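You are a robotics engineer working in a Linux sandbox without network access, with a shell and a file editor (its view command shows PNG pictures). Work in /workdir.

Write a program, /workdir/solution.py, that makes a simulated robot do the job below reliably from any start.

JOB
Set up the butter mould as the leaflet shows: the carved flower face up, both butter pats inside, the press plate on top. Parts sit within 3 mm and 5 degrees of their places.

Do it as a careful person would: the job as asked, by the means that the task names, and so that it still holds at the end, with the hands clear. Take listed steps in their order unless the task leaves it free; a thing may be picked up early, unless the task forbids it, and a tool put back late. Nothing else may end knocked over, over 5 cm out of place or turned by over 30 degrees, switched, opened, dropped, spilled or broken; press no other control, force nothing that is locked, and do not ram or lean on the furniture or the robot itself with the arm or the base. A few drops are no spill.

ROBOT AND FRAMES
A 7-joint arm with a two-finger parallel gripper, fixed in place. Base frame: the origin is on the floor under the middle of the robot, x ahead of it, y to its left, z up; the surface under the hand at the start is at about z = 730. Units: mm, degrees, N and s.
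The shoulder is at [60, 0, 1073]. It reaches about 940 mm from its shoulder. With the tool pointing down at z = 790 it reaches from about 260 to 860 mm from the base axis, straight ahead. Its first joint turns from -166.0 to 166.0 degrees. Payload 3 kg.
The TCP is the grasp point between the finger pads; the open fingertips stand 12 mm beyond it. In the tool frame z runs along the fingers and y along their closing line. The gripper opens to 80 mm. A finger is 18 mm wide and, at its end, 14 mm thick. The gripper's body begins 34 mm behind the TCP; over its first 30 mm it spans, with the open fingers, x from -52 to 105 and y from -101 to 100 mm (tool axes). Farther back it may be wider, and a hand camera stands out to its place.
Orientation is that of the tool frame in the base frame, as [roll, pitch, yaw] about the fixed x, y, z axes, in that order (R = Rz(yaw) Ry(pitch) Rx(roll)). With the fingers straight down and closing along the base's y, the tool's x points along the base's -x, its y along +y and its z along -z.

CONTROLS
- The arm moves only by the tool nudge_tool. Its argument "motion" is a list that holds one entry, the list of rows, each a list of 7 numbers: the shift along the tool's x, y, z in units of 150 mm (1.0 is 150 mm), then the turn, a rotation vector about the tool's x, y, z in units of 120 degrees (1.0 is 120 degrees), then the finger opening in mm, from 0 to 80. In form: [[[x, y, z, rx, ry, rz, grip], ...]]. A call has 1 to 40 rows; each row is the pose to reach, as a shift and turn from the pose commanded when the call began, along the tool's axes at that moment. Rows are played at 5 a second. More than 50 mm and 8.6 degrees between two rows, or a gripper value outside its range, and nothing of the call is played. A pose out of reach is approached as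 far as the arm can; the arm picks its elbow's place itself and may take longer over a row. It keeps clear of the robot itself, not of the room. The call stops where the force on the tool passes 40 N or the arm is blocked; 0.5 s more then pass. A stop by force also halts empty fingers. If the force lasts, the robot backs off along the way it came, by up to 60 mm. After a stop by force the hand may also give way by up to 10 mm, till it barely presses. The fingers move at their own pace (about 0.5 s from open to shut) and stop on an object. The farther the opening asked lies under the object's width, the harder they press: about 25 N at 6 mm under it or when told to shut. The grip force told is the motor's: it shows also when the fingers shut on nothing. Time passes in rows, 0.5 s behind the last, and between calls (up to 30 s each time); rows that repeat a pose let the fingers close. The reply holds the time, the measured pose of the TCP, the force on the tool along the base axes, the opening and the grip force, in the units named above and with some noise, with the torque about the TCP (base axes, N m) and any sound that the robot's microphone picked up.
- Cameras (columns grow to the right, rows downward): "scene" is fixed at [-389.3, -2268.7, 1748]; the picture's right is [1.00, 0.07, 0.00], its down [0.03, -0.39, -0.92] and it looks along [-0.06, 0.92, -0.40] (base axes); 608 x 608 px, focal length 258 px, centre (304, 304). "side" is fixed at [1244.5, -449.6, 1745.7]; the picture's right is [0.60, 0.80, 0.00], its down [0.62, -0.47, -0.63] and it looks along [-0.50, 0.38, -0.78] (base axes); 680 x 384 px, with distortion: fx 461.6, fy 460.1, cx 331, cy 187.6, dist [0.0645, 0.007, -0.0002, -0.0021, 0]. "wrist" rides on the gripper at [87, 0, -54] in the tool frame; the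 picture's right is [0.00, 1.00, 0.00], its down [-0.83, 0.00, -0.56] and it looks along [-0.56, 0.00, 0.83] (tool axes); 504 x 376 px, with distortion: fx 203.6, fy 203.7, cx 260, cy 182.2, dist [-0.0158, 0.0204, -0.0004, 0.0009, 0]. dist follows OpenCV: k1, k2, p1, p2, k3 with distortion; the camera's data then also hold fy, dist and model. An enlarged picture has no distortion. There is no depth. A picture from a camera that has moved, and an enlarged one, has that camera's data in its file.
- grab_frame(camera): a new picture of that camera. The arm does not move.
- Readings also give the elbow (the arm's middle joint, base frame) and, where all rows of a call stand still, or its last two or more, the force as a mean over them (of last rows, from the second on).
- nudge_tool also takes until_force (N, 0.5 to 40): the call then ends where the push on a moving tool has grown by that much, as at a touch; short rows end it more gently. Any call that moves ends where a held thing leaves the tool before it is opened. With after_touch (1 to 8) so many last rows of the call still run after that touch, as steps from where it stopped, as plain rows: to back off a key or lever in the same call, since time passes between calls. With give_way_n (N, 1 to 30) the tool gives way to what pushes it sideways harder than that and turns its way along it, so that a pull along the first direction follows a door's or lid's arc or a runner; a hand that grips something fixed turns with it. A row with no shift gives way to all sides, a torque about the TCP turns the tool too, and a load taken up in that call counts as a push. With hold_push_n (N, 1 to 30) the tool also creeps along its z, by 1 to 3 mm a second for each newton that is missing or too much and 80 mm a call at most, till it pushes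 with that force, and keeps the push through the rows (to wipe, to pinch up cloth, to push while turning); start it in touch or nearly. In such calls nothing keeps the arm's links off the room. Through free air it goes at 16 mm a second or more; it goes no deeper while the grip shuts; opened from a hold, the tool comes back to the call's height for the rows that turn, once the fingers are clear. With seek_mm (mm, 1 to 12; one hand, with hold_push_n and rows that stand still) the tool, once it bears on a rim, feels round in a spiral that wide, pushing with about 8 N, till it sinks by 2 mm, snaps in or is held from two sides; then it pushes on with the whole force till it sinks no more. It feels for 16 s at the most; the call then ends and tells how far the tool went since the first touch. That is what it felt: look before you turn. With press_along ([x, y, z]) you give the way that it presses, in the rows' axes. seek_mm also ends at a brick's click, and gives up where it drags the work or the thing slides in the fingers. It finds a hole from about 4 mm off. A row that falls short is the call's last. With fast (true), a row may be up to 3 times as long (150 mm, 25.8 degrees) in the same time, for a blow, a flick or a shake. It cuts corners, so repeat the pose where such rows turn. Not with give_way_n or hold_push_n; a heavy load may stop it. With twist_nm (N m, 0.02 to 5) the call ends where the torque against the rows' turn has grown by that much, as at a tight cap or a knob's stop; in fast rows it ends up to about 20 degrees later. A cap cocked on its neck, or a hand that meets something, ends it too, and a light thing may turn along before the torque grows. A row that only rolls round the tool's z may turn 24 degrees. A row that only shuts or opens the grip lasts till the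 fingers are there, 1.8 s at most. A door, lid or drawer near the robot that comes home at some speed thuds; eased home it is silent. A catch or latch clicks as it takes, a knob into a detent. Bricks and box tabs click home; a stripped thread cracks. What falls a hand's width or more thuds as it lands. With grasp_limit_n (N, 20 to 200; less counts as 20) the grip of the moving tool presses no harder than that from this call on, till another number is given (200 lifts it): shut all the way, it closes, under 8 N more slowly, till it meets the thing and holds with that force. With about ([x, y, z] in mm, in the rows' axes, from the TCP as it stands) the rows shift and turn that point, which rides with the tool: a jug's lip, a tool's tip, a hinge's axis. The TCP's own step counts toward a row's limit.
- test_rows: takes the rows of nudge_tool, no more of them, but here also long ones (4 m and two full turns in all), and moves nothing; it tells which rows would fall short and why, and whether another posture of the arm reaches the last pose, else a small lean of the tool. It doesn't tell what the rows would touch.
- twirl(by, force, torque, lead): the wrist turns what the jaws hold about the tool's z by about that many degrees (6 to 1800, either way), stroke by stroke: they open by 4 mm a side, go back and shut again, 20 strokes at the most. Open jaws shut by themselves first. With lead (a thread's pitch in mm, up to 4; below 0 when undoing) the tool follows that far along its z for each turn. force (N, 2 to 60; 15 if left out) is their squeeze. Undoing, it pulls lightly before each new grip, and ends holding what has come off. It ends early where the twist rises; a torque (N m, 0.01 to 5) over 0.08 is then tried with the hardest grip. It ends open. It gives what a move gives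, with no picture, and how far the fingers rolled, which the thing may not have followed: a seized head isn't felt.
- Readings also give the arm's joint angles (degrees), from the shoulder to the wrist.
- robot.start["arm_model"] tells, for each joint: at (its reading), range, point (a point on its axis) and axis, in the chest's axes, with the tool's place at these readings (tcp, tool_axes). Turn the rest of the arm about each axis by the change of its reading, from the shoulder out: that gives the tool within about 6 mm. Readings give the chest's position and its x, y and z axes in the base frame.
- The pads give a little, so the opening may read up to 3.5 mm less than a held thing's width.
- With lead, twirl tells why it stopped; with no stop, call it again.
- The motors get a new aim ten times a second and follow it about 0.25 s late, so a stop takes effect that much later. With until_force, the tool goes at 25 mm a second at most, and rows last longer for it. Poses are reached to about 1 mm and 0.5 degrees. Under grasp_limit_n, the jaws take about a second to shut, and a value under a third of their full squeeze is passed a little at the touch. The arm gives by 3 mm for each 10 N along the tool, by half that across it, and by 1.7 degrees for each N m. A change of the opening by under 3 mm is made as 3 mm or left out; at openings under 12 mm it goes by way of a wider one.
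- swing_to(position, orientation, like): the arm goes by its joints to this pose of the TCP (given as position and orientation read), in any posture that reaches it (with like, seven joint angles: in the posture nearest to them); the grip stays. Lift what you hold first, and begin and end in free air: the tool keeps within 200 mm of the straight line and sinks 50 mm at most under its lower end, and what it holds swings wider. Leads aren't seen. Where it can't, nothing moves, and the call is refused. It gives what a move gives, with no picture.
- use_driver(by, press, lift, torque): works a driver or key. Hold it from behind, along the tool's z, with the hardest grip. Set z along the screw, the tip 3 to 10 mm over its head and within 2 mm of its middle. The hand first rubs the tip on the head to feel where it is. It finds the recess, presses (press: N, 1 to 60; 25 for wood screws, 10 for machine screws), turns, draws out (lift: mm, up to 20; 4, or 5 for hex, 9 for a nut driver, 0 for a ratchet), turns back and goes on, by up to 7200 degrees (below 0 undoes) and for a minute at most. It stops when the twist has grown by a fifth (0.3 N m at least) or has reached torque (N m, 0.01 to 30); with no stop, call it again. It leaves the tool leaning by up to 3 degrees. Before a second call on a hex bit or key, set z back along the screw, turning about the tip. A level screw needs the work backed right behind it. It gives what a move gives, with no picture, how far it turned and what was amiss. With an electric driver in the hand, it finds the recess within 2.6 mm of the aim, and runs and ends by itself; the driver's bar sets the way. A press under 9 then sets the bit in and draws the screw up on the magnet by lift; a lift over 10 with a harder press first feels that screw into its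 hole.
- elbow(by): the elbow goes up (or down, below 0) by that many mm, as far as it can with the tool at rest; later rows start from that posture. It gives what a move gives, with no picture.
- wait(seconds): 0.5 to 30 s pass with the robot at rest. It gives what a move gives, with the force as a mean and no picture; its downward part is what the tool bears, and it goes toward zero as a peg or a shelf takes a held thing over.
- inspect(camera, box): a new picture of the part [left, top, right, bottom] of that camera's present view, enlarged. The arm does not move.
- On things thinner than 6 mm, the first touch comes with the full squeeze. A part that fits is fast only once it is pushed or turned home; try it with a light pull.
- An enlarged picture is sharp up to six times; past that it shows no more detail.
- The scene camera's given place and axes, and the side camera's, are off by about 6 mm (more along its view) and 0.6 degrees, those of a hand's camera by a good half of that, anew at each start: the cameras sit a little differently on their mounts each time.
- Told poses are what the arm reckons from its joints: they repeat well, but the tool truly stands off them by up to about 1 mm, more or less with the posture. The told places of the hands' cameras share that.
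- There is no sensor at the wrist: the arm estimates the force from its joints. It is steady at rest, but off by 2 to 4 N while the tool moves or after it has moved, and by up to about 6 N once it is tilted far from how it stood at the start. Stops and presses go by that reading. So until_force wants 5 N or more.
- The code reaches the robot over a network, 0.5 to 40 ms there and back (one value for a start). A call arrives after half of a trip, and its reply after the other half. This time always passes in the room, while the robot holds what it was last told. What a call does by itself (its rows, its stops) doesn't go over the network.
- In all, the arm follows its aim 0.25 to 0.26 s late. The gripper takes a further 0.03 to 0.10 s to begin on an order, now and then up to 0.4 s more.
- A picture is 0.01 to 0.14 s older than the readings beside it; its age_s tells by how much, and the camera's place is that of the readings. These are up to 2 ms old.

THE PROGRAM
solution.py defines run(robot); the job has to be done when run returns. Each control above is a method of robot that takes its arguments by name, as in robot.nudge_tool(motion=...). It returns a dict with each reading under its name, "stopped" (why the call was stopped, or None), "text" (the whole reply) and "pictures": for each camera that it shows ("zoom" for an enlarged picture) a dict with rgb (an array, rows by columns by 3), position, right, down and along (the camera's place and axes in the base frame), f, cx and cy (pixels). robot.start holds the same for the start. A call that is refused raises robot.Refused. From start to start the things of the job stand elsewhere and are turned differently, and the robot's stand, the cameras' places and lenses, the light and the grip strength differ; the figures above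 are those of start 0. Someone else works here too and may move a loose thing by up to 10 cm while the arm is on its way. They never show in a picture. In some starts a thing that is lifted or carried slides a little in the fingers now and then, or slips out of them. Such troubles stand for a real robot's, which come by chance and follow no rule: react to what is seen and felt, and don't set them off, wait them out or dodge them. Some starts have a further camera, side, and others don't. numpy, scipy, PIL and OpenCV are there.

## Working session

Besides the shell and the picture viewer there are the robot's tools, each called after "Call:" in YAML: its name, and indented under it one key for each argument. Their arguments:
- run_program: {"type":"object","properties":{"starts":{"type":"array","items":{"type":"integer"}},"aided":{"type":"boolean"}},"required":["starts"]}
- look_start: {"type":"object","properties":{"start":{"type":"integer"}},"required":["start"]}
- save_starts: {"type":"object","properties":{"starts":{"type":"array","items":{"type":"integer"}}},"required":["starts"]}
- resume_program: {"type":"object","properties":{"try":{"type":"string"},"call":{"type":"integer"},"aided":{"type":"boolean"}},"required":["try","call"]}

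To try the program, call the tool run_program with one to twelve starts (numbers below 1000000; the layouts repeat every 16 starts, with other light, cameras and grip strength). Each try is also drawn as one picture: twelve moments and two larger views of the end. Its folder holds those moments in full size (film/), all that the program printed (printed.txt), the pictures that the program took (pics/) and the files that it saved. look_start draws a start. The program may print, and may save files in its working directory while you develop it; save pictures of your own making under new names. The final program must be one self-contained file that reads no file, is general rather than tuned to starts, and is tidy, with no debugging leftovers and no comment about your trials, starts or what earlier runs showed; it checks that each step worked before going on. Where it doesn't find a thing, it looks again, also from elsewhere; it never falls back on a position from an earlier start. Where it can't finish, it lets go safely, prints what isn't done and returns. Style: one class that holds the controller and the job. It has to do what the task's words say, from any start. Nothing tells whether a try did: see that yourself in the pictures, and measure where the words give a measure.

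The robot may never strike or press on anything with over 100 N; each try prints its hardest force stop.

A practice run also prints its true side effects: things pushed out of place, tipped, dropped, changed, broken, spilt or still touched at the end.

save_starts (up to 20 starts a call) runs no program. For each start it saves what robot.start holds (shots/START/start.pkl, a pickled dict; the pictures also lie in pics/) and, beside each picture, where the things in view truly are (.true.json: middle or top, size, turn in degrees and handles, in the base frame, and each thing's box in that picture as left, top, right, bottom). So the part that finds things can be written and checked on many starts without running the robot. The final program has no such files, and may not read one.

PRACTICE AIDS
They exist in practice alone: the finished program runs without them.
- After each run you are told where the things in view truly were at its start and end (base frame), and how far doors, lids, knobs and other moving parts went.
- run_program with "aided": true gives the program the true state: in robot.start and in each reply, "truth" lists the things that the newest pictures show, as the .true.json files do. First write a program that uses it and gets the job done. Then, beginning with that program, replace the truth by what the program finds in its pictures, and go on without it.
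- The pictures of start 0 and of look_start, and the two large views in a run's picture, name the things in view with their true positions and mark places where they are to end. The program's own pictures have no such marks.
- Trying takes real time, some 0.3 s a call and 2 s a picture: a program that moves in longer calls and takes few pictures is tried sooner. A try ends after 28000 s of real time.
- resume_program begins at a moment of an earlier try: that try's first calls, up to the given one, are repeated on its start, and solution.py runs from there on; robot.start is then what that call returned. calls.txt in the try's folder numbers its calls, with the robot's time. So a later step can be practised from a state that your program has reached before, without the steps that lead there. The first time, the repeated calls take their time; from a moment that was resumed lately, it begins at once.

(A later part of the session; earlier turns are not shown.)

```bash
cd /workdir && cat src/geo.py src/fit.py
```

```text
"""Sets up the butter mould as the leaflet shows, guided by the wrist camera and by touch.

Lengths are in mm and angles in degrees; poses are 4 x 4 matrices. A part's origin is the middle
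of its underside. The mould's frame is the sole's: x along it, y towards the leaflet, z up.
A body is a record of a shape and its pose.
"""
from functools import lru_cache
from itertools import chain, permutations, product, zip_longest
from types import SimpleNamespace as Record

import cv2
import numpy as np
from numpy.linalg import inv as inverse
from scipy.ndimage import gaussian_filter1d, maximum_filter1d
from scipy.optimize import least_squares
from scipy.spatial.transform import Rotation

X, Y, Z = np.eye(3)
UP = Z
BOTH = (1, -1)


# ---------------------------------------------------------------- poses

def pose(position=(0, 0, 0), rotation=None):
    matrix = np.eye(4)
    matrix[:3, 3] = position
    if rotation is not None:
        matrix[:3, :3] = rotation
    return matrix


def shift(x=0.0, y=0.0, z=0.0):
    return pose((x, y, z))


def turn(axis, angle):
    return pose(rotation=Rotation.from_euler(axis, angle, degrees=True).as_matrix())


def carry(frame, points):
    return np.asarray(points, float) @ frame[:3, :3].T + frame[:3, 3]


def from_step(step):
    """The pose of a shift and a rotation vector, given as six numbers."""
    return pose(step[:3], Rotation.from_rotvec(step[3:], degrees=True).as_matrix())


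def to_step(frame):
    return np.r_[frame[:3, 3], Rotation.from_matrix(frame[:3, :3]).as_rotvec(degrees=True)]


def apart(first, second):
    """The distance and the angle between two poses."""
    return np.linalg.norm(to_step(inverse(first) @ second).reshape(2, 3), axis=1)


def unit(vectors):
    return vectors / np.maximum(np.linalg.norm(vectors, axis=-1, keepdims=True), 1e-9)


def dot(first, second):
    return (first * second).sum(-1, keepdims=True)


def heading(vectors):
    return np.degrees(np.arctan2(vectors[..., 1], vectors[..., 0]))


def wrap(angle):
    return (angle + 180) % 360 - 180


def upward_axis(place):
    """The axis of a frame that points up the most, with its sign."""
    axis = np.abs(place[2, :3]).argmax()
    return np.eye(3)[axis] * np.sign(place[2, axis])


def levelled(place, point, axis=None):
    """A frame turned about a point till one of its axes, by default the most upward, points straight up."""
    righting = Rotation.align_vectors([UP], [place[:3, :3] @ (upward_axis(place) if axis is None else axis)])[0]
    return pose(point, righting.as_matrix()) @ pose(-point) @ place


def lattice(*axes):
    """All combinations of the given values, one to a row."""
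    return np.stack(np.meshgrid(*axes, indexing="ij"), -1).reshape(-1, len(axes)).astype(float)


# ---------------------------------------------------------------- shapes made of boxes

def box(x0, x1, y0, y1, z0, z1):
    return np.sort(np.array([[x0, y0, z0], [x1, y1, z1]], float), axis=0)


def bounds_of(boxes):
    return np.array([boxes[:, 0].min(0), boxes[:, 1].max(0)])


def inside(points, boxes):
    return ((points[..., None, :] > boxes[:, 0]) & (points[..., None, :] < boxes[:, 1])).all(-1).any(-1)


def ray_spans(starts, rays, boxes):
    """How far along each ray it enters and leaves each box."""
    enter, leave = -np.inf, np.inf
    for axis in range(3):
        start, ray = starts[..., axis, None], rays[..., axis, None]
        first, second = ((boxes[:, end, axis] - start) / np.where(np.abs(ray) < 1e-9, 1e-9, ray) for end in (0, 1))
        enter, leave = np.maximum(enter, np.minimum(first, second)), np.minimum(leave, np.maximum(first, second))
    return enter, leave


def surface(boxes, spacing):
    """Points on the outer faces of a set of boxes, and the normals there."""
    points, normals = [], []
    for corners, axis, end in product(boxes, range(3), range(2)):
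        lines = [np.linspace(low, high, int(np.ceil((high - low) / spacing)) + 1) for low, high in corners.T]
        lines[axis] = corners[end, axis:axis + 1]
        points.append(lattice(*lines))
        normals.append(np.tile(np.eye(3)[axis] * (2 * end - 1), (len(points[-1]), 1)))
    points, normals = np.vstack(points), np.vstack(normals)
    outer = ~inside(points + 0.1 * normals, boxes + [[-0.01], [0.01]])
    return points[outer], normals[outer]


def outer_edges(grid, filled, bevel, spacing):
    """Points along the convex edges of a grid's filled cells: place, direction and both normals."""
    edges, axes = [], np.eye(3)
    for along in range(3):
        first, second = (along + 1) % 3, (along + 2) % 3
        padded = np.pad(filled.transpose(first, second, along), 1)
        for i, j, a, b in product(range(len(grid[first])), range(len(grid[second])), range(2), range(2)):
            around = padded[i:i + 2, j:j + 2]
            convex = around[a, b] & (around.sum((0, 1)) == 1)
            for low, high in grid[along][np.flatnonzero(np.diff(convex))].reshape(-1, 2):
                low, high = low + bevel + 0.5, high - bevel - 0.5
                count = int(np.clip(round((high - low) / spacing), 3, 40))
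                for at in low + (np.arange(count) + 0.5) / count * (high - low):
                    point = grid[first][i] * axes[first] + grid[second][j] * axes[second] + at * axes[along]
                    edges.append([point, axes[along], (1 - 2 * a) * axes[first], (1 - 2 * b) * axes[second]])
    return np.array(edges)


def make_shape(solid, cuts=(), extras=(), bevel=1.0, spacing=3.0):
    """The shape of a box less some cuts. Extras hide and collide, but give no edges to fit."""
    every = np.array([solid, *cuts])
    grid = [np.unique(every[:, :, axis]) for axis in range(3)]
    cells = np.stack(np.meshgrid(*[(line[1:] + line[:-1]) / 2 for line in grid], indexing="ij"), -1)
    filled = ~inside(cells, every[1:])
    boxes, left = [], filled.copy()
    while left.any():
        low = np.argwhere(left)[0]
        high = low + 1
        for axis, more in enumerate(np.eye(3, dtype=int)):
            while high[axis] < left.shape[axis] and filled[tuple(map(slice, low, high + more))].all():
                high += more
        left[tuple(map(slice, low, high))] = False
        boxes.append([[grid[axis][i] for axis, i in enumerate(end)] for end in (low, high)])
    skin, normals = surface(np.array(boxes), 2 * spacing)
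    boxes = np.array([*boxes, *extras])
    return Record(boxes=boxes, bevel=bevel, edges=outer_edges(grid, filled, bevel, spacing), skin=skin,
                  normals=normals, middle=solid.mean(0), bounds=bounds_of(boxes))


def joined(shapes, places):
    """One shape made of several that stand square to each other."""
    boxes, edges = [], []
    for shape, place in zip(shapes, places):
        boxes.append(np.sort(carry(place, shape.boxes), axis=1))
        if shape.bevel < 2:
            edges.append(shape.edges @ place[:3, :3].T + np.outer([1, 0, 0, 0], place[:3, 3]))
    boxes = np.vstack(boxes)
    return Record(boxes=boxes, bevel=0.6, edges=np.vstack(edges), middle=shapes[0].middle, bounds=bounds_of(boxes))


def corners_of(body):
    return carry(body.pose, lattice(*body.shape.bounds.T))


def middle_of(body):
    return carry(body.pose, body.shape.middle)


def distance_between(first, second):
    return np.linalg.norm(middle_of(first) - middle_of(second))


def resting(shape, rotation, foot):
    """The pose of a shape, so turned, with its middle over a point and its lowest corner level with that."""
    depth = ((shape.skin - shape.middle) @ rotation[2, :3]).min()
    return pose(foot - depth * UP) @ rotation @ pose(-shape.middle)


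# ---------------------------------------------------------------- the things of the job

TABLE_HEIGHT, BOARD_THICKNESS = 730.0, 10.0
WORK_BOARD = make_shape(box(-380, 380, -140, 140, -BOARD_THICKNESS, 0), spacing=20, bevel=0.3,
                        extras=[box(-325, -185, 3, 107, 0, 16), box(-343, -237, -99, -51, 0, 16)])
LEAFLET = make_shape(box(-210, 210, 0, 3, 0, 305), extras=[box(-210, 210, 3, 150, 0, 305)], bevel=0, spacing=6)
LEAFLET_ZONE = make_shape(box(-350, 350, -18, 160, 0, 320), spacing=100)
LEAFLET_PLACE = shift(0, 170, -BOARD_THICKNESS) @ turn("x", -30)
SOLE = make_shape(box(-125, 125, -65, 65, 0, 30), [box(-101, 101, 27 * s, 41 * s, 20, 30) for s in BOTH],
                  [box(28 * s, 36 * s, -4, 4, 30, 36) for s in BOTH], bevel=0.3, spacing=4)
KNOB_HEIGHT = 42.0
SHAPES = {
    "flower": make_shape(box(-53, 53, -27, 27, 0, 14)),
    "side": make_shape(box(-100, 100, -6, 6, 0, 76),
                       [box(75 * s, 93 * s, -6, 6, 64, 76) for s in BOTH]
                       + [box(53.5 * s, 65.5 * s, 1, 6, 0, 76) for s in BOTH]),
    "end": make_shape(box(-5, 5, -32.5, 32.5, 0, 66)),
    "clamp": make_shape(box(-8, 8, -53, 53, 0, 52), [box(-8, 8, -41, 41, 0, 24)]),
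    "pat": make_shape(box(-24.5, 24.5, -25, 25, 0, 42), bevel=5),
    "press": make_shape(box(-53, 53, -27, 27, 2, 16),
                        extras=[box(-45, 45, -19, 19, 0, 2), box(-8, 8, -8, 8, 16, 28), box(-16, 16, -16, 16, 28, 54)]),
}

# The range of tints of each thing's lit faces, less the sole's. Tints are differences of logarithms: hue (red and
# blue against green, which neither shade nor glare changes), paleness (blue against red) and light (green).
COLOURS = {
    "flower": box(-0.19, -0.06, 0.16, 0.5, 0.35, 1.1),
    "side": box(-0.14, -0.04, 0.1, 0.45, 0.3, 1.1),
    "end": box(0.08, 0.18, -0.15, 0.35, -1.1, 0.2),
    "clamp": box(0.6, 1.15, -0.5, 0.2, -1.3, 0.1),
    "pat": box(-0.6, -0.38, -0.25, 0.15, 0.3, 1.2),
    "press": box(-0.16, -0.06, 0.12, 0.4, 0.25, 1.0),
    "knob": box(0.05, 0.2, 0.0, 0.4, -1.2, 0.1),
}
IN_SHADE = box(-0.1, 0.1, -0.3, 0.1, -2, 0.5)
PALE_WOOD = ("flower", "side", "press")

# The turns about its middle that leave a part as it was, and those that change it only a little.
SAME = {"flower": ["z"], "side": [], "end": ["z", "x", "y"], "clamp": ["z"], "pat": ["z", "x", "y"], "press": ["z"]}
NEARLY_SAME = {"flower": [("x", 180)], "pat": [("z", 90)]}


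def own_turns(kind, turns):
    """No turn, and the given ones about a part's middle."""
    middle = pose(SHAPES[kind].middle)
    return [np.eye(4), *(middle @ turn(*one) @ inverse(middle) for one in turns)]


def quarter_turned(end):
    """The pose of an end board, which is nearly square, with its width and height swapped."""
    return end.pose @ own_turns("end", [("x", 90)])[1]


def alike(kind):
    return own_turns(kind, [(axis, 180) for axis in SAME[kind]])


def upright(part):
    return any((part.pose @ turned)[2, 2] > 0.75 for turned in alike(part.kind))


def stance_of(part):
    """A turn that lays a part level and square, with the same side up as now."""
    return pose(rotation=Rotation.align_vectors([UP], [upward_axis(part.pose)])[0].as_matrix())


# ---------------------------------------------------------------- the hand

def hand_boxes(gap, lens):
    """The hand in the tool frame, for a finger opening and the camera's place."""
    half = gap / 2
    boxes = [box(-18, 18, -101, 101, -46, -34), box(-23, 23, -101, 101, -75, -46),
             box(-33, 33, -101, 101, -112, -75), box(-55, 55, -70, 70, -260, -112),
             box(-52, -30, -16, 16, -82, -46), box(23, 80, -6, 6, -102, -68)]
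    for s in BOTH:
        boxes += [box(-9, 9, s * half, s * (half + 14), -7, 12),
                  box(-10, 10, s * (half + 6), s * (half + 19), -15, -7),
                  box(-11, 11, s * (half + 10), s * (half + 25), -34, -15)]
    return np.array([*boxes, box(-13, 21, -13, 13, -30, 6) + lens])


# ---------------------------------------------------------------- fitting shapes to pictures

def project(view, points):
    seen = carry(inverse(view.camera), points)
    return view.centre + view.f * seen[..., :2] / np.maximum(seen[..., 2:], 1.0)


def sample(image, pixels):
    """The image's values at a 2-D array of pixels; zero outside the picture."""
    pixels = pixels.astype(np.float32)
    return cv2.remap(image, pixels[..., 0], pixels[..., 1], cv2.INTER_LINEAR)


def values_at(view, image, points):
    """An image's values at points that its view shows."""
    columns, rows = np.rint(project(view, points)).astype(int).T
    return image[rows, columns]


def likeness(tints, colour):
    """How well each tint fits a colour, from 0 to 1."""
    return np.exp(-0.5 * np.square((tints - np.clip(tints, *colour)) / (0.03, 0.06, 0.08)).sum(-1)).astype(np.float32)


def visible(view, points, bodies):
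    """Tells which points the view shows, given the bodies that may hide them."""
    pixels = project(view, points)
    shown = ((pixels > 6) & (pixels < np.array(view.image.shape[1::-1]) - 7)).all(1)
    for body in [*bodies, view.hand]:
        back = inverse(body.pose)
        eye, hidden = carry(back, view.camera[:3, 3]), np.flatnonzero(shown)
        for boxes in (body.shape.bounds[None], body.shape.boxes):
            if len(hidden):
                enter, leave = ray_spans(eye, carry(back, points[hidden]) - eye, boxes)
                hidden = hidden[((enter < leave) & (enter < 1) & (leave > 0)).any(1)]
        shown[hidden] = False
    return shown


def outline(view, shape, place, frame, bodies):
    """The edges of a shape that a view shows.

    For each edge point: its pixel, the outward normal there, how far it moves along that normal
    for a step of the shape in the given frame, the pixels per mm, and how much it counts.
    """
    corner, along, face1, face2 = shape.edges.transpose(1, 0, 2)
    outward = unit(face1 + face2)
    core = corner - shape.bevel * (face1 + face2)
    sight = unit(carry(inverse(place), view.camera[:3, 3]) - core)
    facing = np.array([(sight * face1).sum(1), (sight * face2).sum(1)])
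    rim = facing.min(0) < 0.05
    grazing = unit(np.cross(along, sight))
    grazing *= np.sign((grazing * outward).sum(1))[:, None]
    points = carry(place, core + shape.bevel * np.where(rim[:, None], grazing, outward))
    keep = (facing.max(0) > 0.08) & (np.abs((sight * along).sum(1)) < 0.97) & (rim | (shape.bevel < 2))
    keep[keep] = visible(view, carry(place, (corner + 0.5 * outward)[keep]),
                         [*bodies, Record(shape=shape, pose=place)])
    points, to_camera = points[keep], view.camera[:3, :3]
    seen = carry(inverse(view.camera), points)
    along = along[keep] @ place[:3, :3].T @ to_camera
    tangent = unit(along[:, :2] - seen[:, :2] / seen[:, 2:] * along[:, 2:])
    normal = np.c_[-tangent[:, 1], tangent[:, 0]]
    scale = view.f / seen[:, 2]
    pull = np.c_[normal, -(normal * seen[:, :2]).sum(1) / seen[:, 2]] @ to_camera.T * scale[:, None]
    sign = np.where((pull @ place[:3, :3] * outward[keep]).sum(1) < 0, -1.0, 1.0)[:, None]
    pull = sign * pull @ frame[:3, :3]
    slope = np.c_[pull, np.radians(np.cross(carry(inverse(frame), points), pull))]
    lit = ((np.array([face1, face2]) @ place[2, :3] > 0.6) & (facing > 0.08)).any(0)
    return Record(view=view, pixels=project(view, points), normal=sign * normal, slope=slope, scale=scale,
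< truncated lines 347-452 >
...(ways, line.normal[:, None])[..., 0]) < 1.5) & (np.linalg.norm(ways, axis=-1) < 4)
                shared &= np.abs(line.normal @ other.normal.T) > 0.9
                met = (edge_strength(line, 8)[1] * (np.abs(np.arange(-8, 9)) <= scale)).max(1)
                scores[i, j] += (line.weight * (met - 0.55))[~shared.any(1)].sum()
    return scores - scores.T


def fit_part(kind, views, expected, spread, bodies):
    """Fits a part near a pose. A side board is also turned the way that its notches and grooves show."""
    shape, frame = SHAPES[kind], pose(carry(expected, SHAPES[kind].middle))
    found = fit(views, shape, expected, spread, bodies, frame)
    if kind == "side":
        places = [found.pose @ turned for turned in own_turns(kind, [(axis, 180) for axis in "xyz"])]
        leads = telling_edges(views, shape, places, bodies).min(1)
        if leads[0] < -1:
            found = fit(views, shape, places[leads.argmax()], spread, bodies, frame)
    return found


def calibrate(views, sole):
    """The camera's true place on its mount and the sole's pose, from views of the sole from all round."""
    fits = [fit([view], SOLE, sole, (6, 6, 4, 0.5, 0.5, 1.5), [], sole) for view in views]
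    fits = [(view, refine([view], SOLE, found.pose, found.pose, sole, (10, 10, 10, 3, 3, 3), []))
            for view, found in zip(views, fits) if found.support > 0.5]
    if len(fits) < 4:
        return None
    wobble = np.diag(np.square([0.3, 0.3, 0.3, 0.05, 0.05, 0.05]))
    weights = [np.linalg.cholesky(np.linalg.inv(4 * np.linalg.inv(found.information + 1e-3 * np.eye(6)) + wobble)).T
               for _, found in fits]

    def misfit(steps):
        mount, back = from_step(steps[:6]), inverse(sole @ from_step(steps[6:]))
        errors = [weight @ to_step(back @ view.told @ mount @ inverse(view.camera) @ found.pose)
                  for weight, (view, found) in zip(weights, fits)]
        height = sole[2, 3] + steps[8] - TABLE_HEIGHT - BOARD_THICKNESS
        return np.concatenate([*errors, steps[:6] / [4, 4, 4, 0.4, 0.4, 0.4], steps[9:11] / 0.05, [height / 2]])

    steps = least_squares(misfit, np.zeros(12), loss="soft_l1", f_scale=2).x
    return from_step(steps[:6]), sole @ from_step(steps[6:])


# ---------------------------------------------------------------- finding things

def find_work_board(view):
    """The best match for the blue work board in a view, and the share of it that matches."""
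    cell, level = 5.0, TABLE_HEIGHT + BOARD_THICKNESS
    line = np.arange(-1200, 1200, cell)
    pixels = project(view, lattice(line, line, [level])).reshape(len(line), -1, 2)
    tint = view.tints[..., 1]
    fingers = carry(view.hand.pose, lattice([11], (-60, -56, 56, 60), range(-32, -16, 2)))
    blue = np.clip((tint - np.median(values_at(view, tint, fingers)) - 0.12) / 0.15, 0, 1).astype(np.float32)
    blue, other = sample(blue, pixels), sample(1 - blue, pixels)
    near = np.arange(-420, 421, cell)
    best = (-np.inf, None)
    for yaw in range(0, 180, 3):
        x, y, _ = np.abs(carry(turn("z", -yaw), lattice(near, near, [0]))).T.reshape(3, len(near), -1)
        kernel = np.select([(x < 125) & (y < 65), (x < 380) & (y < 140), (x < 405) & (y < 175)], [-0.5, 1, -0.6])
        score = (cv2.filter2D(blue, -1, kernel, borderType=cv2.BORDER_CONSTANT)
                 - 0.3 * cv2.filter2D(other, -1, kernel.clip(0), borderType=cv2.BORDER_CONSTANT))
        if score.max() > best[0]:
            middle = line[list(np.unravel_index(score.argmax(), score.shape))]
            facing_away = abs(wrap(yaw + 90 - heading(middle))) < 90
            best = score.max(), shift(*middle, level) @ turn("z", yaw if facing_away else yaw - 180)
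    return best[1], best[0] * cell ** 2 / (760 * 280)


def camera_pose(picture):
    axes = Rotation.from_matrix(np.array([picture["right"], picture["down"], picture["along"]]).T)
    return pose(picture["position"], axes.as_matrix())


def upward_tints(views, body, bodies):
    """The colours of a body's upward faces, for each view that shows them."""
    shape = body.shape
    points = shape.skin + 0.3 * shape.normals
    within = inside(shape.skin - 4 * shape.normals, shape.boxes + [[0.5], [-0.5]])
    points = carry(body.pose, points[within & (shape.normals @ body.pose[2, :3] > 0.6)])
    tints = [values_at(view, view.tints, points[visible(view, points, [*bodies, body])]) for view in views]
    return [some for some in tints if len(some) > 3]


def carving_agrees(views, body, bodies):
    """Whether the flower shows on the side of the plate that should carry it, and not on the other."""
    verdicts = []
    for view, (height, outward) in product(views, ((14.3, 1), (-0.3, -1))):
        points = carry(body.pose, lattice(range(-20, 21, 2), range(-20, 21, 2), [height]))
        shown = visible(view, points, [*bodies, body])
        if shown.mean() > 0.5 and outward * unit(view.camera[:3, 3] - points[0]) @ body.pose[:3, 2] > 0.35:
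            light = values_at(view, view.tints[..., 2], points[shown])
            verdicts.append(((light < np.percentile(light, 70) - 0.25).mean() > 0.08) == (outward > 0))
    return 2 * sum(verdicts) >= len(verdicts)


def grain_agrees(view, body, bodies):
    """Whether the grain of an end board runs along its width, as it should, as far as a view shows its face."""
    sight = unit(carry(inverse(body.pose), view.camera[:3, 3]) - body.shape.middle)
    across = np.arange(-27.5, 28, 0.5)
    points = carry(body.pose, body.shape.middle + lattice([5.3 * np.sign(sight[0])], across, across))
    shown = visible(view, points, bodies).reshape(len(across), -1).astype(np.float32)
    light = np.log(sample(view.image, project(view, points).reshape(*shown.shape, 2)).sum(-1) + 10)
    stripes = []
    for picture, hidden in ((light, 1 - shown), (light.T, 1 - shown.T)):
        slopes = np.ma.array(gaussian_filter1d(picture, 2, order=1), mask=cv2.dilate(hidden, np.ones((9, 9))))
        lines = np.ma.median(slopes, axis=0)[slopes.count(0) > 30].compressed()
        stripes.append(np.median(np.abs(lines - np.median(lines))) if len(lines) > 25 else np.nan)
    return not (abs(sight[0]) > 0.5 and stripes[1] > 2.2 * stripes[0])


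def knob_match(views, place, bodies):
    """How well the colours fit a knob on a plate at a pose, from 0 to 1."""
    points = carry(place, lattice((-7, 0, 7), (-7, 0, 7), (KNOB_HEIGHT - 4, KNOB_HEIGHT + 4)))
    tints = np.vstack([values_at(view, view.tints, points[visible(view, points, bodies)]) for view in views])
    return likeness(tints, COLOURS["knob"]).sum() / max(len(tints), 1)


def marks_agree(kind, views, body, bodies):
    """Tells the two plates apart, and the flower plate's two faces, by knob and carving."""
    if kind != "flower":
        return kind != "press" or knob_match(views, body.pose, bodies) > 0.25
    level = [body.pose @ turned for turned in own_turns(kind, NEARLY_SAME[kind]) if (body.pose @ turned)[2, 2] > 0.9]
    return carving_agrees(views, body, bodies) and all(knob_match(views, place, bodies) < 0.4 for place in level)


def colour_match(kind, views, body, bodies):
    """How well the colours at a body's place fit a kind of part, from 0 to 1."""
    return max((likeness(some, COLOURS[kind]).mean() for some in upward_tints(views, body, bodies)), default=0.0)


def add_depth(view, bodies):
    """Notes in a view which point of the known bodies or the table each pixel should show, and its depth."""
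    size, eye = view.image.shape[:2], view.camera[:3, 3]
    rays = (lattice(*map(range, size))[:, ::-1] - view.centre) / view.f @ view.camera[:3, :2].T + view.camera[:3, 2]
    rays = rays.reshape(*size, 3).astype(np.float32)
    sparse = rays[::2, ::2]
    depth = (eye[2] - TABLE_HEIGHT) / np.maximum(-sparse[..., 2], 0.05)
    for body in [*bodies, view.hand]:
        back = inverse(body.pose)
        start, ways = carry(back, eye), sparse @ back[:3, :3].T
        near = np.less(*ray_spans(start, ways, body.shape.bounds[None]))[..., 0]
        enter, leave = ray_spans(start, ways[near], body.shape.boxes)
        depth[near] = np.minimum(depth[near], np.where((enter < leave) & (enter > 0), enter, np.inf).min(1))
    view.depth = cv2.resize(depth.astype(np.float32), size[::-1], interpolation=cv2.INTER_NEAREST)
    view.points = eye + view.depth[..., None] * rays


def depth_of(view, points):
    return (points - view.camera[:3, 3]) @ view.camera[:3, 2]


def evidence(kind, view, earlier):
    """For each pixel, from -1 to 1, whether it shows a part of a kind that is not yet known.

    That is told by colour, and by what has changed wherever an earlier view shows the same surface.
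    """
    like = likeness(view.tints, COLOURS[kind])
    if kind in PALE_WOOD:
        window = np.ones([int(100 * view.f / (view.camera[2, 3] - TABLE_HEIGHT))] * 2, np.uint8)
        like *= np.clip(cv2.morphologyEx(view.tints[..., 2], cv2.MORPH_TOPHAT, window) / 0.1 - 1.4, 0, 1)
    bare = (view.points[..., 2] < TABLE_HEIGHT + BOARD_THICKNESS + 5).astype(np.uint8)
    by_colour = (1.4 * like - 0.4) * cv2.erode(bare, np.ones((7, 7), np.uint8))
    if earlier is None:
        return by_colour
    pixels = project(earlier, view.points)
    same = np.abs(sample(earlier.depth, pixels) - depth_of(earlier, view.points)) < 6
    change = np.linalg.norm(view.tints - sample(earlier.tints, pixels), axis=-1)
    change = cv2.morphologyEx(np.clip(change / 0.15 - 0.8, 0, 1), cv2.MORPH_OPEN, np.ones((3, 3), np.uint8))
    return np.where(same, 1.7 * change * likeness(view.tints, COLOURS[kind] + IN_SHADE) - 0.7, by_colour)


def marked(view, image, points):
    """An image's values at a 2-D array of points; zero where its view can't show them."""
    pixels = project(view, points)
    return sample(image, pixels) * (depth_of(view, points) < sample(view.depth, pixels) + 3)


def coverage(shape, frames, views, maps):
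    """How well a shape's silhouette covers maps of evidence, for each of many frames at its middle."""
    some = np.random.default_rng(0).choice(len(shape.skin), 100)
    turns = frames[:, :3, :3].swapaxes(1, 2)
    points, normals = (shape.skin[some] - shape.middle) @ turns + frames[:, None, :3, 3], shape.normals[some] @ turns
    facing = (dot(normals, unit(view.camera[:3, 3] - points))[..., 0].clip(0) for view in views)
    return sum((share * marked(view, image, points)).mean(1) for share, view, image in zip(facing, views, maps))


def scattered(frames, count, spread, random):
    """Each of some frames, followed by frames that are shifted and turned from it at random, count in all."""
    steps = (random.normal(size=(len(frames), count, 6)) * spread * (np.arange(count) > 0)[:, None]).reshape(-1, 6)
    frames = frames.repeat(count, 0)
    frames[:, :3, :3] = Rotation.from_rotvec(steps[:, 3:], degrees=True).as_matrix() @ frames[:, :3, :3]
    frames[:, :3, 3] += steps[:, :3]
    return frames


def leaders(frames, scores, count):
    """The frames with the best scores, but only a third of them from about one place while others are left."""
    best = frames[np.argsort(-scores)[:1500]]
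    near = np.linalg.norm(best[:, None, :3, 3] - best[:, :3, 3], axis=-1) < 45
    return best[np.argsort(np.tril(near, -1).sum(1) >= count / 3, kind="stable")[:count]]


def silhouettes(shape, views, maps, board, fallen, random):
    """For each of a few places, poses in which a shape covers maps of evidence. It is upright unless fallen."""
    corners = lattice(*shape.bounds.T) - shape.middle
    low, high = (0, 135) if fallen else (shape.middle[2] - BOARD_THICKNESS, shape.middle[2])
    middles = carry(board, random.uniform((-540, -380, low), (600, 230, high), (400, 500, 3)))
    votes = sum(marked(view, cv2.blur(image, (7, 7)), middles).clip(-0.2) for view, image in zip(views, maps))
    odds = votes.clip(1e-3).ravel() ** 2
    frames = np.array([pose(middle) for middle in random.choice(middles.reshape(-1, 3), 1000, p=odds / odds.sum())])
    freedom = np.array([1, 1, 1, 2, 2, 2] if fallen else [1, 1, 0.2, 0, 0, 2])
    frames = scattered(frames, 16, freedom * (3, 3, 3, 60, 60, 60), random)
    scores = coverage(shape, frames, views, maps)
    for count, width in ((60, 9), (60, 7), (50, 5), (40, 4), (30, 3), (20, 2), (15, 1.5)):
        frames = scattered(leaders(frames, scores, count), 50, freedom * width, random)
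        frames[:, 2, 3] = np.maximum(frames[:, 2, 3], TABLE_HEIGHT - 3 - (frames[:, 2, :3] @ corners.T).min(1))
        scores = coverage(shape, frames, views, maps)
        best = scores.reshape(count, 50).argmax(1) + 50 * np.arange(count)
        frames, scores = frames[best], scores[best]
    frames, groups = frames[scores > max(0.03, scores.max() / 4)], []
    while len(frames):
        near = np.linalg.norm(frames[:, :3, 3] - frames[0, :3, 3], axis=1) < 45
        groups.append(scattered(frames[near], 10, freedom * (4, 4, 4, 6, 6, 12), random) @ pose(-shape.middle))
        frames = frames[~near]
    return groups


def shortlist(views, shape, guesses, spread, bodies):
    """The few poses, searched for round many guessed ones, whose outlines meet the most edges."""
    for keep in (5 + len(guesses) // 15, 3):
        tried = [search(views, shape, guess, pose(carry(guess, shape.middle)), np.array(spread, float), bodies,
                        (1200, 400, 300, 200)) for guess in guesses]
        guesses = [place for place, _ in sorted(tried, key=lambda trial: -trial[1])[:keep]]
    return guesses


def best_fit(kind, views, guesses, spread, bodies):
    """The best fit of a part near some poses or their near likenesses; None if none looks like the part."""
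    found = []
    for guess, turned in product(guesses, own_turns(kind, NEARLY_SAME.get(kind, []))):
        body = fit_part(kind, views, guess @ turned, spread, bodies)
        body.colour = colour_match(kind, views, body, bodies)
        body.score = body.support + 0.3 * body.colour - 0.3 * body.error
        vacant = all(distance_between(body, other) > 9 for other in bodies)
        if vacant and body.support > 0.6 and body.points > 30 and body.colour > 0.4:
            found += [body] if marks_agree(kind, views, body, bodies) else []
    return max(found, key=lambda body: body.score, default=None)


def identify(kind, views, guesses, spread, bodies):
    """Fits a part from the most promising of many guessed poses."""
    return best_fit(kind, views, shortlist(views, SHAPES[kind], guesses, spread, bodies), np.minimum(spread, 3), bodies)


def find_shifted(views, shape, place, bodies):
    """The best fit of a large thing that may have been slid from its place."""
    steps = lattice(range(-120, 121, 30), range(-120, 121, 30), range(-30, 31, 15))
    guesses = [place @ shift(x, y) @ turn("z", yaw) for x, y, yaw in steps if np.hypot(x, y) < 130]
    fits = [fit(views, shape, guess, (4, 4, 1, 0.2, 0.2, 2), bodies)
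            for guess in shortlist(views, shape, guesses, (14, 14, 1, 0.2, 0.2, 6), bodies)]
    return max(fits, key=lambda found: found.support * min(found.points, 100))
```

```bash
cd /workdir && sed -n 84,195p src/fit.py
```

```text
    slope = np.c_[pull, np.radians(np.cross(carry(inverse(frame), points), pull))]
    lit = ((np.array([face1, face2]) @ place[2, :3] > 0.6) & (facing > 0.08)).any(0)
    return Record(view=view, pixels=project(view, points), normal=sign * normal, slope=slope, scale=scale,
                  weight=np.select([lit & rim, lit, rim], [1.0, 0.7, 0.5], 0.25)[keep])


def outlines(views, shape, place, frame, bodies):
    lines = [outline(view, shape, place, frame, bodies) for view in views]
    return [line for line in lines if len(line.pixels) > 2]


def edge_strength(line, reach):
    """The colour step at each whole-pixel offset up to reach along an outline's normals, and its peaks."""
    offsets = np.arange(-reach - 1, reach + 2.0)[None, :, None] * line.normal[:, None]
    aside = line.normal[:, None, ::-1] * [-1, 1]
    limit = np.array(line.view.image.shape[1::-1]) - 1
    colours = sum(sample(line.view.image, np.clip(line.pixels[:, None] + offsets + k * aside, 0, limit))
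                  for k in (-2, 0, 2)) / 3
    level = gaussian_filter1d(colours, 6, axis=1)[:, 1:-1] + 20
    strength = np.linalg.norm((colours[:, 2:] - colours[:, :-2]) / level, axis=-1) / 2
    peak = strength >= maximum_filter1d(strength, 3, axis=1)
    peak[:, [0, -1]] = False
    return strength, peak * strength ** 2 / (strength ** 2 + 0.02 ** 2)


def search(views, shape, place, frame, spread, bodies, rounds=(3000, 1200, 600, 600, 400, 400)):
    """Tries many steps of the given spread; returns the pose whose edges meet the most, and its score."""
    random = np.random.default_rng(0)
    lines = outlines(views, shape, place, frame, bodies)
    if not lines:
        return place, 0.0
    slope = np.vstack([line.slope for line in lines]).astype(np.float32)
    scale = np.median(np.concatenate([line.scale for line in lines]))
    weight = np.concatenate([line.weight for line in lines])
    reach = int(np.clip(3 * np.linalg.norm(slope * spread, axis=1).max(), 6, 90))
    peaks = np.vstack([edge_strength(line, reach)[1] for line in lines])
    peaks = np.pad(peaks - 0.5 * gaussian_filter1d(peaks, 4 * scale, axis=1), ((0, 0), (1, 1)))
    mean, cover = np.zeros(6), np.diag(np.square(spread))
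    for count in rounds:
        width = np.sqrt(np.median((slope @ cover * slope).sum(1)))
        blur = max(0.3 * width, 0.4 * scale, 1.0)
        field = np.minimum(gaussian_filter1d(peaks, blur, axis=1) * blur * 2.5, 1.0)
        steps = random.multivariate_normal(mean, cover, count)
        index = np.clip(np.rint(steps.astype(np.float32) @ slope.T).astype(int) + reach + 1, 0, 2 * reach + 2)
        met = field[np.arange(len(slope)), index] @ weight / (weight.sum() + 4)
        score = met - 0.004 * ((steps / spread) ** 2).sum(1)
        best = steps[np.argsort(-score)[:25]]
        mean, cover = best[:8].mean(0), np.cov(best.T) + 0.1 * cover
    return frame @ from_step(best[0]) @ inverse(frame) @ place, score.max()


def refine(views, shape, place, expected, frame, spread, bodies):
    """Draws the shape onto the nearest edges, held to the expected pose by the given spread.

    Returns a body, with the share of its outline that lies on edges, the mean distance that is left
    to them and the fit's information matrix.
    """
    support, error, points, information = 0.0, 1.0, 0, np.zeros((6, 6))
    hold = 1 / np.square(spread)
    for window in (1.5, 1.0, 0.7, 0.6):
        information, pull, hits = np.zeros((6, 6)), np.zeros(6), []
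        for line in outlines(views, shape, place, frame, bodies):
            width = np.maximum(window * line.scale, 1.2)
            reach = int(2 * width.max() + 2)
            strength, peaks = edge_strength(line, reach)
            offsets = np.arange(-reach, reach + 1)
            choice = peaks * np.sqrt(strength) * np.exp(-0.5 * (offsets / width[:, None]) ** 2)
            rows, at = np.arange(len(choice)), choice.argmax(1).clip(1, 2 * reach - 1)
            before, here, after = (strength[rows, at + k] for k in (-1, 0, 1))
            curve = np.minimum(2 * (before + after - 2 * here), -1e-6)
            offset = offsets[at] + np.clip((before - after) / curve, -0.5, 0.5)
            weight = line.weight * peaks[rows, at] / (1 + (offset / width) ** 2) ** 2 / (0.36 * (1 + line.scale ** 2))
            information += line.slope.T @ (line.slope * weight[:, None])
            pull += line.slope.T @ (weight * offset)
            hits.append([peaks[rows, at] * (np.abs(offset) < 1.3 * width), line.weight,
                         np.minimum(np.abs(offset) / line.scale, 1), line.weight * line.scale * peaks[rows, at] + 1e-9])
        if not hits:
            break
        hit, counts, miss, sharpness = np.hstack(hits)
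        support, error, points = np.average(hit, weights=counts), np.average(miss, weights=sharpness), len(hit)
        strayed = to_step(inverse(frame) @ place @ inverse(expected) @ frame)
        step = np.linalg.solve(information + np.diag(hold), pull - hold * strayed)
        place = frame @ from_step(step) @ inverse(frame) @ place
    return Record(shape=shape, pose=place, support=support, error=error, points=points, information=information)


def fit(views, shape, expected, spread, bodies, frame=None):
    """Finds a shape near its expected pose. The spread tells how far off that may be, along and
    about the axes of the frame, which is the shape's own at its middle if none is given."""
    frame = expected @ pose(shape.middle) if frame is None else frame
    spread = np.array(spread, float)
    places = [search(views, shape, expected, frame, spread, bodies)[0]]
    if spread.max() > 3:
        narrow = np.minimum(spread, np.maximum(spread / 4, 1))
        places = [search(views, shape, place, frame, narrow, bodies)[0] for place in (*places, expected)]
    fits = [refine(views, shape, place, expected, frame, spread, bodies) for place in places]
    return max(fits, key=lambda found: (found.support - 0.3 * found.error) * min(found.points, 50))


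def telling_edges(views, shape, places, bodies):
    """For each pair of poses, how much better the views bear out the edges that only the first of them has."""
    scores = np.zeros((len(places), len(places)))
    for view in views:
        lines = [outline(view, shape, place, place, bodies) for place in places]
        for (i, line), (j, other) in permutations(enumerate(lines), 2):
            if len(line.pixels) > 2:
                scale = np.maximum(line.scale, 1.3)[:, None]
                ways = (line.pixels[:, None] - other.pixels) / scale[..., None]
                shared = (np.abs(dot(ways, line.normal[:, None])[..., 0]) < 1.5) & (np.linalg.norm(ways, axis=-1) < 4)
                shared &= np.abs(line.normal @ other.normal.T) > 0.9
                met = (edge_strength(line, 8)[1] * (np.abs(np.arange(-8, 9)) <= scale)).max(1)
                scores[i, j] += (line.weight * (met - 0.55))[~shared.any(1)].sum()
```

```bash
cd /workdir && cat src/plan.py
```

```text
# ---------------------------------------------------------------- the arm's reach

DOWN = np.diag([-1.0, 1.0, -1.0])
UPPER_ARM, FOREARM, FOREARM_KINK, WRIST_OFFSET, FLANGE = 326.6, 392.8, 12.1, 88.0, 207.0
FULL_STRETCH, ROLL_RANGE = 711.0, (-200.0, 114.0)


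def posture(tools, shoulder):
    """How the arm stands for tool poses, with its elbow up.

    Gives the distance from shoulder to wrist, the sines of the wrist's bend in the arm's plane and out of it,
    the last joint's angle, and coordinates to move by: position, tilt, and a yaw that never jumps.
    """
    axis = tools[..., :3, 2]
    wrist = hub = tools[..., :3, 3] - FLANGE * axis - shoulder
    for _ in range(4):
        stretch, ahead = np.sqrt(dot(wrist, wrist)), unit(wrist * [1, 1, 0])
        corner = np.arccos(np.clip((FOREARM ** 2 + stretch ** 2 - UPPER_ARM ** 2) / (2 * FOREARM * stretch), -1, 1))
        climb = np.arcsin(wrist[..., 2:] / stretch) - corner - np.radians(FOREARM_KINK)
        hinge, left = np.cross(np.cos(climb) * ahead + np.sin(climb) * UP, axis), np.cross(UP, ahead)
        bend = dot(hinge, left)
        outward = unit(np.cross(axis, hinge + np.maximum(0.15 - bend, 0) * left))
        wrist = hub - WRIST_OFFSET * outward
    roll = wrap(heading((-outward[..., None, :] @ tools[..., :3, :3])[..., 0, :] * [1, -1, 0]) + 45) - 45
    tilt = unit(np.cross(-UP, axis)) * np.degrees(np.arccos(np.clip(-axis[..., 2:], -1, 1)))
    front = heading(Rotation.from_rotvec(-tilt, degrees=True).apply(-tools[..., :3, 0]))
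    yaw = heading(hub) - roll
    coordinates = np.concatenate([tools[..., :3, 3], tilt, (yaw + wrap(front - yaw))[..., None]], -1)
    return Record(coordinates=coordinates, roll=roll, stretch=np.linalg.norm(wrist, axis=-1), bend=bend[..., 0],
                  skew=np.abs(dot(axis, left))[..., 0])


def strain(tools, shoulder):
    """A cost that grows near the arm's limits and is infinite past them."""
    arm = posture(tools, shoulder)
    spare = np.array([(arm.roll - ROLL_RANGE[0]) / 30, (ROLL_RANGE[1] - arm.roll) / 30,
                      (FULL_STRETCH - arm.stretch) / 15, (arm.stretch - 230) / 50,
                      (arm.bend + np.maximum(0.3 - 3 * arm.skew, -0.1)) / 0.25])
    return np.where(spare.min(0) < 0, np.inf, 1.3 * np.maximum(1 - spare, 0).sum(0) + np.abs(arm.roll) / 300)


def route(start, end, shoulder, stride):
    """Poses from one to another, at most a stride and a few degrees apart."""
    first, last = (posture(tool, shoulder).coordinates for tool in (start, end))
    way = last - first
    angle = np.linalg.norm(way[3:6]) + abs(way[6])
    count = int(np.ceil(max(np.linalg.norm(way[:3]) / stride, angle / min(stride / 4, 8), 1)))
    stations = np.linspace(first, last, count + 1)[1:]
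    return [from_step(at[:6]) @ turn("z", at[6]) @ pose(rotation=DOWN) for at in stations]


# ---------------------------------------------------------------- free space

MAP_CORNER, MAP_SIZE = np.array([-700, -520]), (1400, 1000)


def height_map(board, bodies):
    """The height of the highest thing over each square mm on and round the work board."""
    heights = np.full(MAP_SIZE, -BOARD_THICKNESS, np.float32)
    for body in bodies:
        corners = carry(inverse(board), corners_of(body))[:, :2] - MAP_CORNER
        low, high = (np.clip(np.rint(end), 0, MAP_SIZE).astype(int) for end in (corners.min(0), corners.max(0) + 1))
        to_body, above = inverse(body.pose) @ board, 500
        starts = carry(to_body, lattice(*map(np.arange, low + MAP_CORNER, high + MAP_CORNER), [above]))
        enter, leave = ray_spans(starts.astype(np.float32), -to_body[:3, 2].astype(np.float32),
                                 body.shape.boxes.astype(np.float32))
        patch = heights[low[0]:high[0], low[1]:high[1]]
        np.maximum(patch, np.where(enter < leave, above - enter, -np.inf).max(1).reshape(patch.shape), out=patch)
    return Record(board=board, heights=heights)


def widened(ground, margin):
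    """A height map in which everything is wider by a margin."""
    disc = cv2.getStructuringElement(cv2.MORPH_ELLIPSE if margin < 10 else cv2.MORPH_RECT, (2 * margin + 1,) * 2)
    return Record(board=ground.board, heights=cv2.dilate(ground.heights, disc))


def headroom(ground, frames, points):
    """For each frame, the least height over the ground of the points that ride with it."""
    frames = (inverse(ground.board) @ frames).astype(np.float32)
    placed = frames[..., :3, :3] @ points.T.astype(np.float32) + frames[..., :3, 3:]
    x, y = (np.clip(np.rint(placed[..., k, :]) - MAP_CORNER[k], 0, MAP_SIZE[k] - 1).astype(int) for k in (0, 1))
    return (placed[..., 2, :] - ground.heights[x, y]).min(-1)


@lru_cache(maxsize=100)
def hand_points(gap, lens):
    """Points on the hand's outside, closer together on its lower end."""
    boxes = hand_boxes(gap, lens)
    fine, coarse = surface(boxes, 9)[0], surface(boxes, 25)[0]
    return np.vstack([fine[fine[:, 2] > -60], coarse[coarse[:, 2] <= -60]])


def free_spots(ground, near, shoulder, count):
    """Some level, empty places on the work board or before it, the handiest first."""
    places = lattice(range(-330, 400, 30), range(-290, 60, 20))
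    x, y = (places - MAP_CORNER).astype(int).T
    patches = [ground.heights[i - 45:i + 45, j - 45:j + 45] for i, j in zip(x, y)]
    places = carry(ground.board, np.c_[places, ground.heights[x, y]])
    crowding = widened(ground, 90).heights[x, y] + widened(ground, 160).heights[x, y]
    reach = np.linalg.norm((places - shoulder)[:, :2], axis=1)
    spots = []
    for at in np.argsort(np.linalg.norm(places - near, axis=1) + 3 * np.abs(reach - 500) + 2 * crowding):
        if len(spots) == count:
            break
        if np.ptp(patches[at]) < 1 and all(np.linalg.norm(places[at] - spot) > 90 for spot in spots):
            spots.append(places[at])
    return spots


# ---------------------------------------------------------------- grips

# The ways to hold each part: the closing line, the width there, and the middle of that width.
HOLDS = {
    "flower": [(Y, 54, 0), (Z, 14, 7)],
    "side": [(Y, 12, 0), (Z, 76, 38)],
    "end": [(X, 10, 0), (Y, 65, 0), (Z, 66, 33)],
    "clamp": [(X, 16, 0), (Y, 12, 47), (Y, 12, -47), (Z, 28, 38)],
    "pat": [(Y, 50, 0), (X, 49, 0), (Z, 42, 21)],
    "press": [(turn("z", angle)[:3, 0], 32, 0) for angle in range(0, 180, 30)],
}
HALF_WAY = {"flower": "y", "side": "y", "clamp": "x"}
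PAD = lattice(np.linspace(-7.5, 7.5, 6), [0], np.linspace(-5, 10.5, 9))


@lru_cache(maxsize=None)
def grips_for(kind, hold, up):
    """Tool poses in a part's frame for one of its holds, coming from about the given side, and their costs."""
    shape, (closing, width, middle), up = SHAPES[kind], HOLDS[kind][hold], np.array(up)
    across, top = np.cross(closing, up), (shape.bounds @ up).max()
    if kind == "press":
        places = (KNOB_HEIGHT - 1) * Z + np.outer([0, 3, -3], np.cross(closing, Z))
    else:
        sideways = np.arange(0, np.ptp(shape.bounds @ across) / 2 - 4, 7)
        places = middle * closing + shape.middle @ across * across + lattice(
            np.r_[-sideways[:0:-1], sideways], top + np.r_[7.5, 6.5, 5.5, 4.5:-12:-1.5, -12:-38:-5]) @ [across, up]
    pitches = np.arange(-60, 61, 7.5)
    turns = Rotation.from_rotvec(pitches[:, None] * closing, degrees=True).as_matrix()
    grips = np.tile(np.eye(4), (len(places), len(pitches), 2, 1, 1))
    grips[..., :3, :3] = turns[:, None] @ [np.c_[-s * across, s * closing, -up] for s in BOTH]
    grips[..., :3, 3] = places[:, None, None]
    grips = grips.reshape(-1, 4, 4)
    if kind == "press":
        return grips, np.linalg.norm(grips[:, :2, 3], axis=1)
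    pads = (grips[:, :3, :3] @ PAD.T + grips[:, :3, 3:]).transpose(0, 2, 1)
    core = shape.bounds + np.array([[1], [-1]]) * min(shape.bevel, 3) * (1 - np.abs(closing))
    faces = [pads + s * (width / 2 - 0.5) * closing for s in BOTH]
    cover = np.min([(inside(face, shape.boxes) & inside(face, core[None])).mean(1) for face in faces], axis=0)
    cost = 4 * (1 - cover) + np.abs(top - grips[:, :3, 3] @ up - 22) / 40
    enough = cover > (0.27 if up[2] > 0 else 0.11)
    return grips[enough], cost[enough]


def effort(tools, middle, shoulder):
    """The cost of tool poses for holding a part with the given middle: the arm's strain, the tilt and the lever."""
    tilt = np.degrees(np.arccos(np.clip(-tools[..., 2, 2], -1, 1)))
    lever = np.linalg.norm((tools[..., :3, 3] - middle)[..., :2], axis=-1)
    arm = np.maximum(strain(tools, shoulder), strain(shift(z=70) @ tools, shoulder))
    return np.where(tilt > 62, np.inf, arm + tilt / 36 + (tilt / 50) ** 4 + lever / 50)


def with_margins(ground, least=2):
    return widened(ground, least), widened(ground, 7)


def way_out(closing):
    """The most upward direction square to a closing line."""
    return unit(UP - closing[2] * closing)


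def own_ground(part, closing):
    """The height map of a part alone, as fingers meet it that come in square to one of its closing lines."""
    closing = part.pose[:3, :3] @ closing
    away = way_out(closing)
    return height_map(pose(middle_of(part) - 300 * away, np.c_[closing, np.cross(away, closing), away]), [part])


def room_for(tools, grounds, gaps, lens):
    """For each tool pose the best of some finger openings, widest first, and a cost for want of room."""
    costs = []
    for gap, price in zip(gaps, (0, 0.3, 1.2)):
        hand = hand_points(gap, lens)
        free = np.all([headroom(narrow, tools, hand) > 1.2 for narrow, _ in grounds], axis=0)
        tight = np.any([headroom(wide, tools, hand[hand[:, 2] < -10]) < 5 for _, wide in grounds], axis=0)
        costs.append(np.where(free, price, np.inf) + tight)
    return np.array(gaps)[np.argmin(costs, axis=0)], np.min(costs, axis=0)


def best_placing(shape, grips, costs, width, targets, grounds, shoulder, lens):
    """The cheapest pair of one of some grips and one of some poses to set a part down in."""
    best = Record(cost=np.inf)
    for target in targets:
        totals = costs + effort(target @ grips, carry(target, shape.middle), shoulder)
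        some = np.flatnonzero(totals < best.cost)
        if len(some):
            gaps, extra = room_for(target @ grips[some], [grounds], np.minimum([width + 12, width + 7], 80), lens)
            at = (totals[some] + extra).argmin()
            if totals[some[at]] + extra[at] < best.cost:
                best = Record(cost=totals[some[at]] + extra[at], choice=some[at], target=target, release=gaps[at])
    return best


def plan_transfer(part, targets, ground, shoulder, lens, failed_tools=()):
    """The best way to take a part from where it is to one of some target poses; None if there is none.

    The ground is the height map without the part. A board in a rack may be made to lean.
    Tool poses like those that have failed before cost more.
    """
    best, ground, up = Record(cost=np.inf), with_margins(ground), upward_axis(part.pose)
    for (hold, (closing, width, _)), lean in product(enumerate(HOLDS[part.kind]), (0, 3, -3, 5, -5, 7, -7)):
        fitting = [target for target in targets if abs(closing @ target[2, :3]) < 0.5]
        if abs(closing @ part.pose[2, :3]) > 0.8 or not fitting or abs(lean) > (best.cost if part.racked else 0):
            continue
        top = upward_axis(part.pose * np.r_[1 - np.abs(closing), 1]) if part.kind != "press" else Z
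        sides = {tuple(side) for side in (top, *map(upward_axis, fitting)) if side @ top > -0.5}
        grips, costs = map(np.concatenate, zip(*(grips_for(part.kind, hold, side) for side in sides)))
        tools = part.pose @ from_step(np.r_[0, 0, 0, lean * np.cross(closing, up)]) @ grips
        costs = costs + abs(lean) + effort(tools, middle_of(part), shoulder)
        for failed in failed_tools:
            costs += 4 * np.exp(-(np.square((tools - failed)[:, :3] / (0.4, 0.4, 0.4, 20)).sum((1, 2))))
        order, grounds = np.argsort(costs), [ground, with_margins(own_ground(part, closing), 1)]
        for batch in np.array_split(order, len(order) // 300 + 1):
            if not costs[batch[0]] < best.cost:
                break
            gaps = np.minimum(width + 2.4 * abs(lean) + np.r_[24, 14, 8], 80)
            gaps, extra = room_for(tools[batch], grounds, gaps, lens)
            plan = best_placing(part.shape, grips[batch], costs[batch] + extra, width, fitting, ground, shoulder, lens)
            if plan.cost < best.cost:
                best, at = plan, batch[plan.choice]
                best.grip, best.tool, best.width, best.opening = grips[at], tools[at], width, gaps[plan.choice]
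    return best if np.isfinite(best.cost) else None


def spare_places(part, stances, ground, shoulder, count=5):
    """Poses in which a part could stand on a few free spots."""
    level = pose(rotation=ground.board[:3, :3])
    spots = free_spots(ground, middle_of(part), shoulder, count)
    places = np.array([resting(part.shape, level @ turn("z", yaw) @ stance, spot)
                       for spot, stance, yaw in product(spots, stances, range(0, 360, 45))]).reshape(-1, 4, 4)
    return places[headroom(widened(ground, 15), places, part.shape.skin) > -1]


def with_alike(kind, places):
    return [place @ turned for place, turned in product(places, alike(kind))]


def next_stances(part):
    """The stances that bring a part one step nearer to upright: on its end, if it can't be righted at once."""
    on_end = [turn(HALF_WAY[part.kind], angle) for angle in (90, -90) if part.kind in HALF_WAY]
    if on_end and not upright(part) and not upward_axis(on_end[0]) @ upward_axis(part.pose):
        return on_end
    return [np.eye(4)]


def handy_places(part, stances, ground, shoulder, lens):
    """Spare places for a part; if it is not upright there, only those from which it is easy to take further."""
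    places, costs = spare_places(part, stances, ground, shoulder, 2), []
    for place in places:
        there = Record(kind=part.kind, shape=part.shape, pose=place, racked=False)
        if upright(there):
            return with_alike(part.kind, spare_places(part, stances, ground, shoulder))
        targets = with_alike(part.kind, spare_places(there, next_stances(there), ground, shoulder, 1))
        plan = plan_transfer(there, targets, ground, shoulder, lens)
        costs.append(plan.cost if plan else np.inf)
    return with_alike(part.kind, places[np.array(costs) < min(costs, default=0) + 1.5])


def steps_into_the_open(top, height, length, ground, shoulder, lens):
    """Level steps, the shortest first, after which the hand has room to grip a flat part with the given top."""
    steps = lattice(range(-240, 241, 20), range(-240, 241, 20), [0], [0], [0], range(-90, 91, 30))
    steps = steps[np.argsort(np.linalg.norm(steps * [1, 1, 0, 0, 0, 3], axis=1))[1:]]
    centre = pose(top[:3, 3])
    ends = centre @ np.array([from_step(step) for step in steps]) @ inverse(centre) @ top
    grips = np.vstack([ends @ turn("z", 90) @ shift(0.15 * s * length, 0, min(height - 15, 0)) for s in BOTH])
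    roomy = headroom(widened(ground, 12), grips, hand_points(80, lens)) > 0
    return steps[(roomy & (posture(grips, shoulder).stretch < FULL_STRETCH - 15)).reshape(2, -1).any(0)]


def plan_slide(part, ground, shoulder, lens, target=None):
    """How to slide a flat part with the fingertips on its top; None if there is no way.

    It goes to a target, or else into the open; a leaning part sinks flat as it goes.
    The ground is the height map without it.
    """
    sizes, middle = np.ptp(part.shape.bounds, axis=0), middle_of(part)
    up = upward_axis(part.pose / np.r_[sizes ** 0.25, 1])
    height, (width, length) = sizes @ np.abs(up), np.sort(sizes[up == 0])
    if height > width + 2 or part.kind == "press":
        return None
    flat = shift(z=corners_of(part)[:, 2].min() + height / 2 - middle[2]) @ levelled(part.pose, middle, up)
    along, centre, opening = np.eye(3)[(sizes * (up == 0)).argmax()], pose(middle), np.clip(length - 56, 0, 70)
    top = flat @ pose(part.shape.middle + height / 2 * up, np.c_[np.cross(up, along), along, -up])
    tools = np.array([top @ turn("z", yaw) @ turn("y", pitch) @ shift(9 * np.sign(pitch), 0, -12)
                      for pitch, yaw in product((0, 15, -15), (0, 180))])
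    tools = tools[np.argsort(effort(tools, middle, shoulder))]
    skin, hand, grounds = carry(part.pose, part.shape.skin), hand_points(opening, lens), with_margins(ground)
    lifts = -headroom(height_map(ground.board, [part]), tools, hand)
    if target is None:
        steps = steps_into_the_open(top, height, length, ground, shoulder, lens)
    else:
        steps = [to_step(inverse(centre) @ target @ inverse(flat) @ centre) * [1, 1, 0, 0, 0, 1]]
    for step in steps:
        distance = np.linalg.norm(step[:2])
        shares = np.linspace(0, 1, int(max(distance / (3 if lifts.min() > 5 else 8), abs(step[5]) / 4)) + 2)
        moves = centre @ np.array([from_step(step * share) for share in shares]) @ inverse(centre)
        if target is None and headroom(grounds[0], moves[2:], skin).min(initial=0) < -4:
            continue
        for way, lift in zip(moves @ tools[:, None], lifts):
            room = headroom(grounds[target is None], way, hand) + lift * np.maximum(1 - shares * distance / 40, 0)
            if np.isfinite(strain(way, shoulder)).all() and room.min() > 2:
                return Record(way=shift(z=lift) @ way, sinking=lift, opening=opening, places=moves @ flat)
    return None
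```

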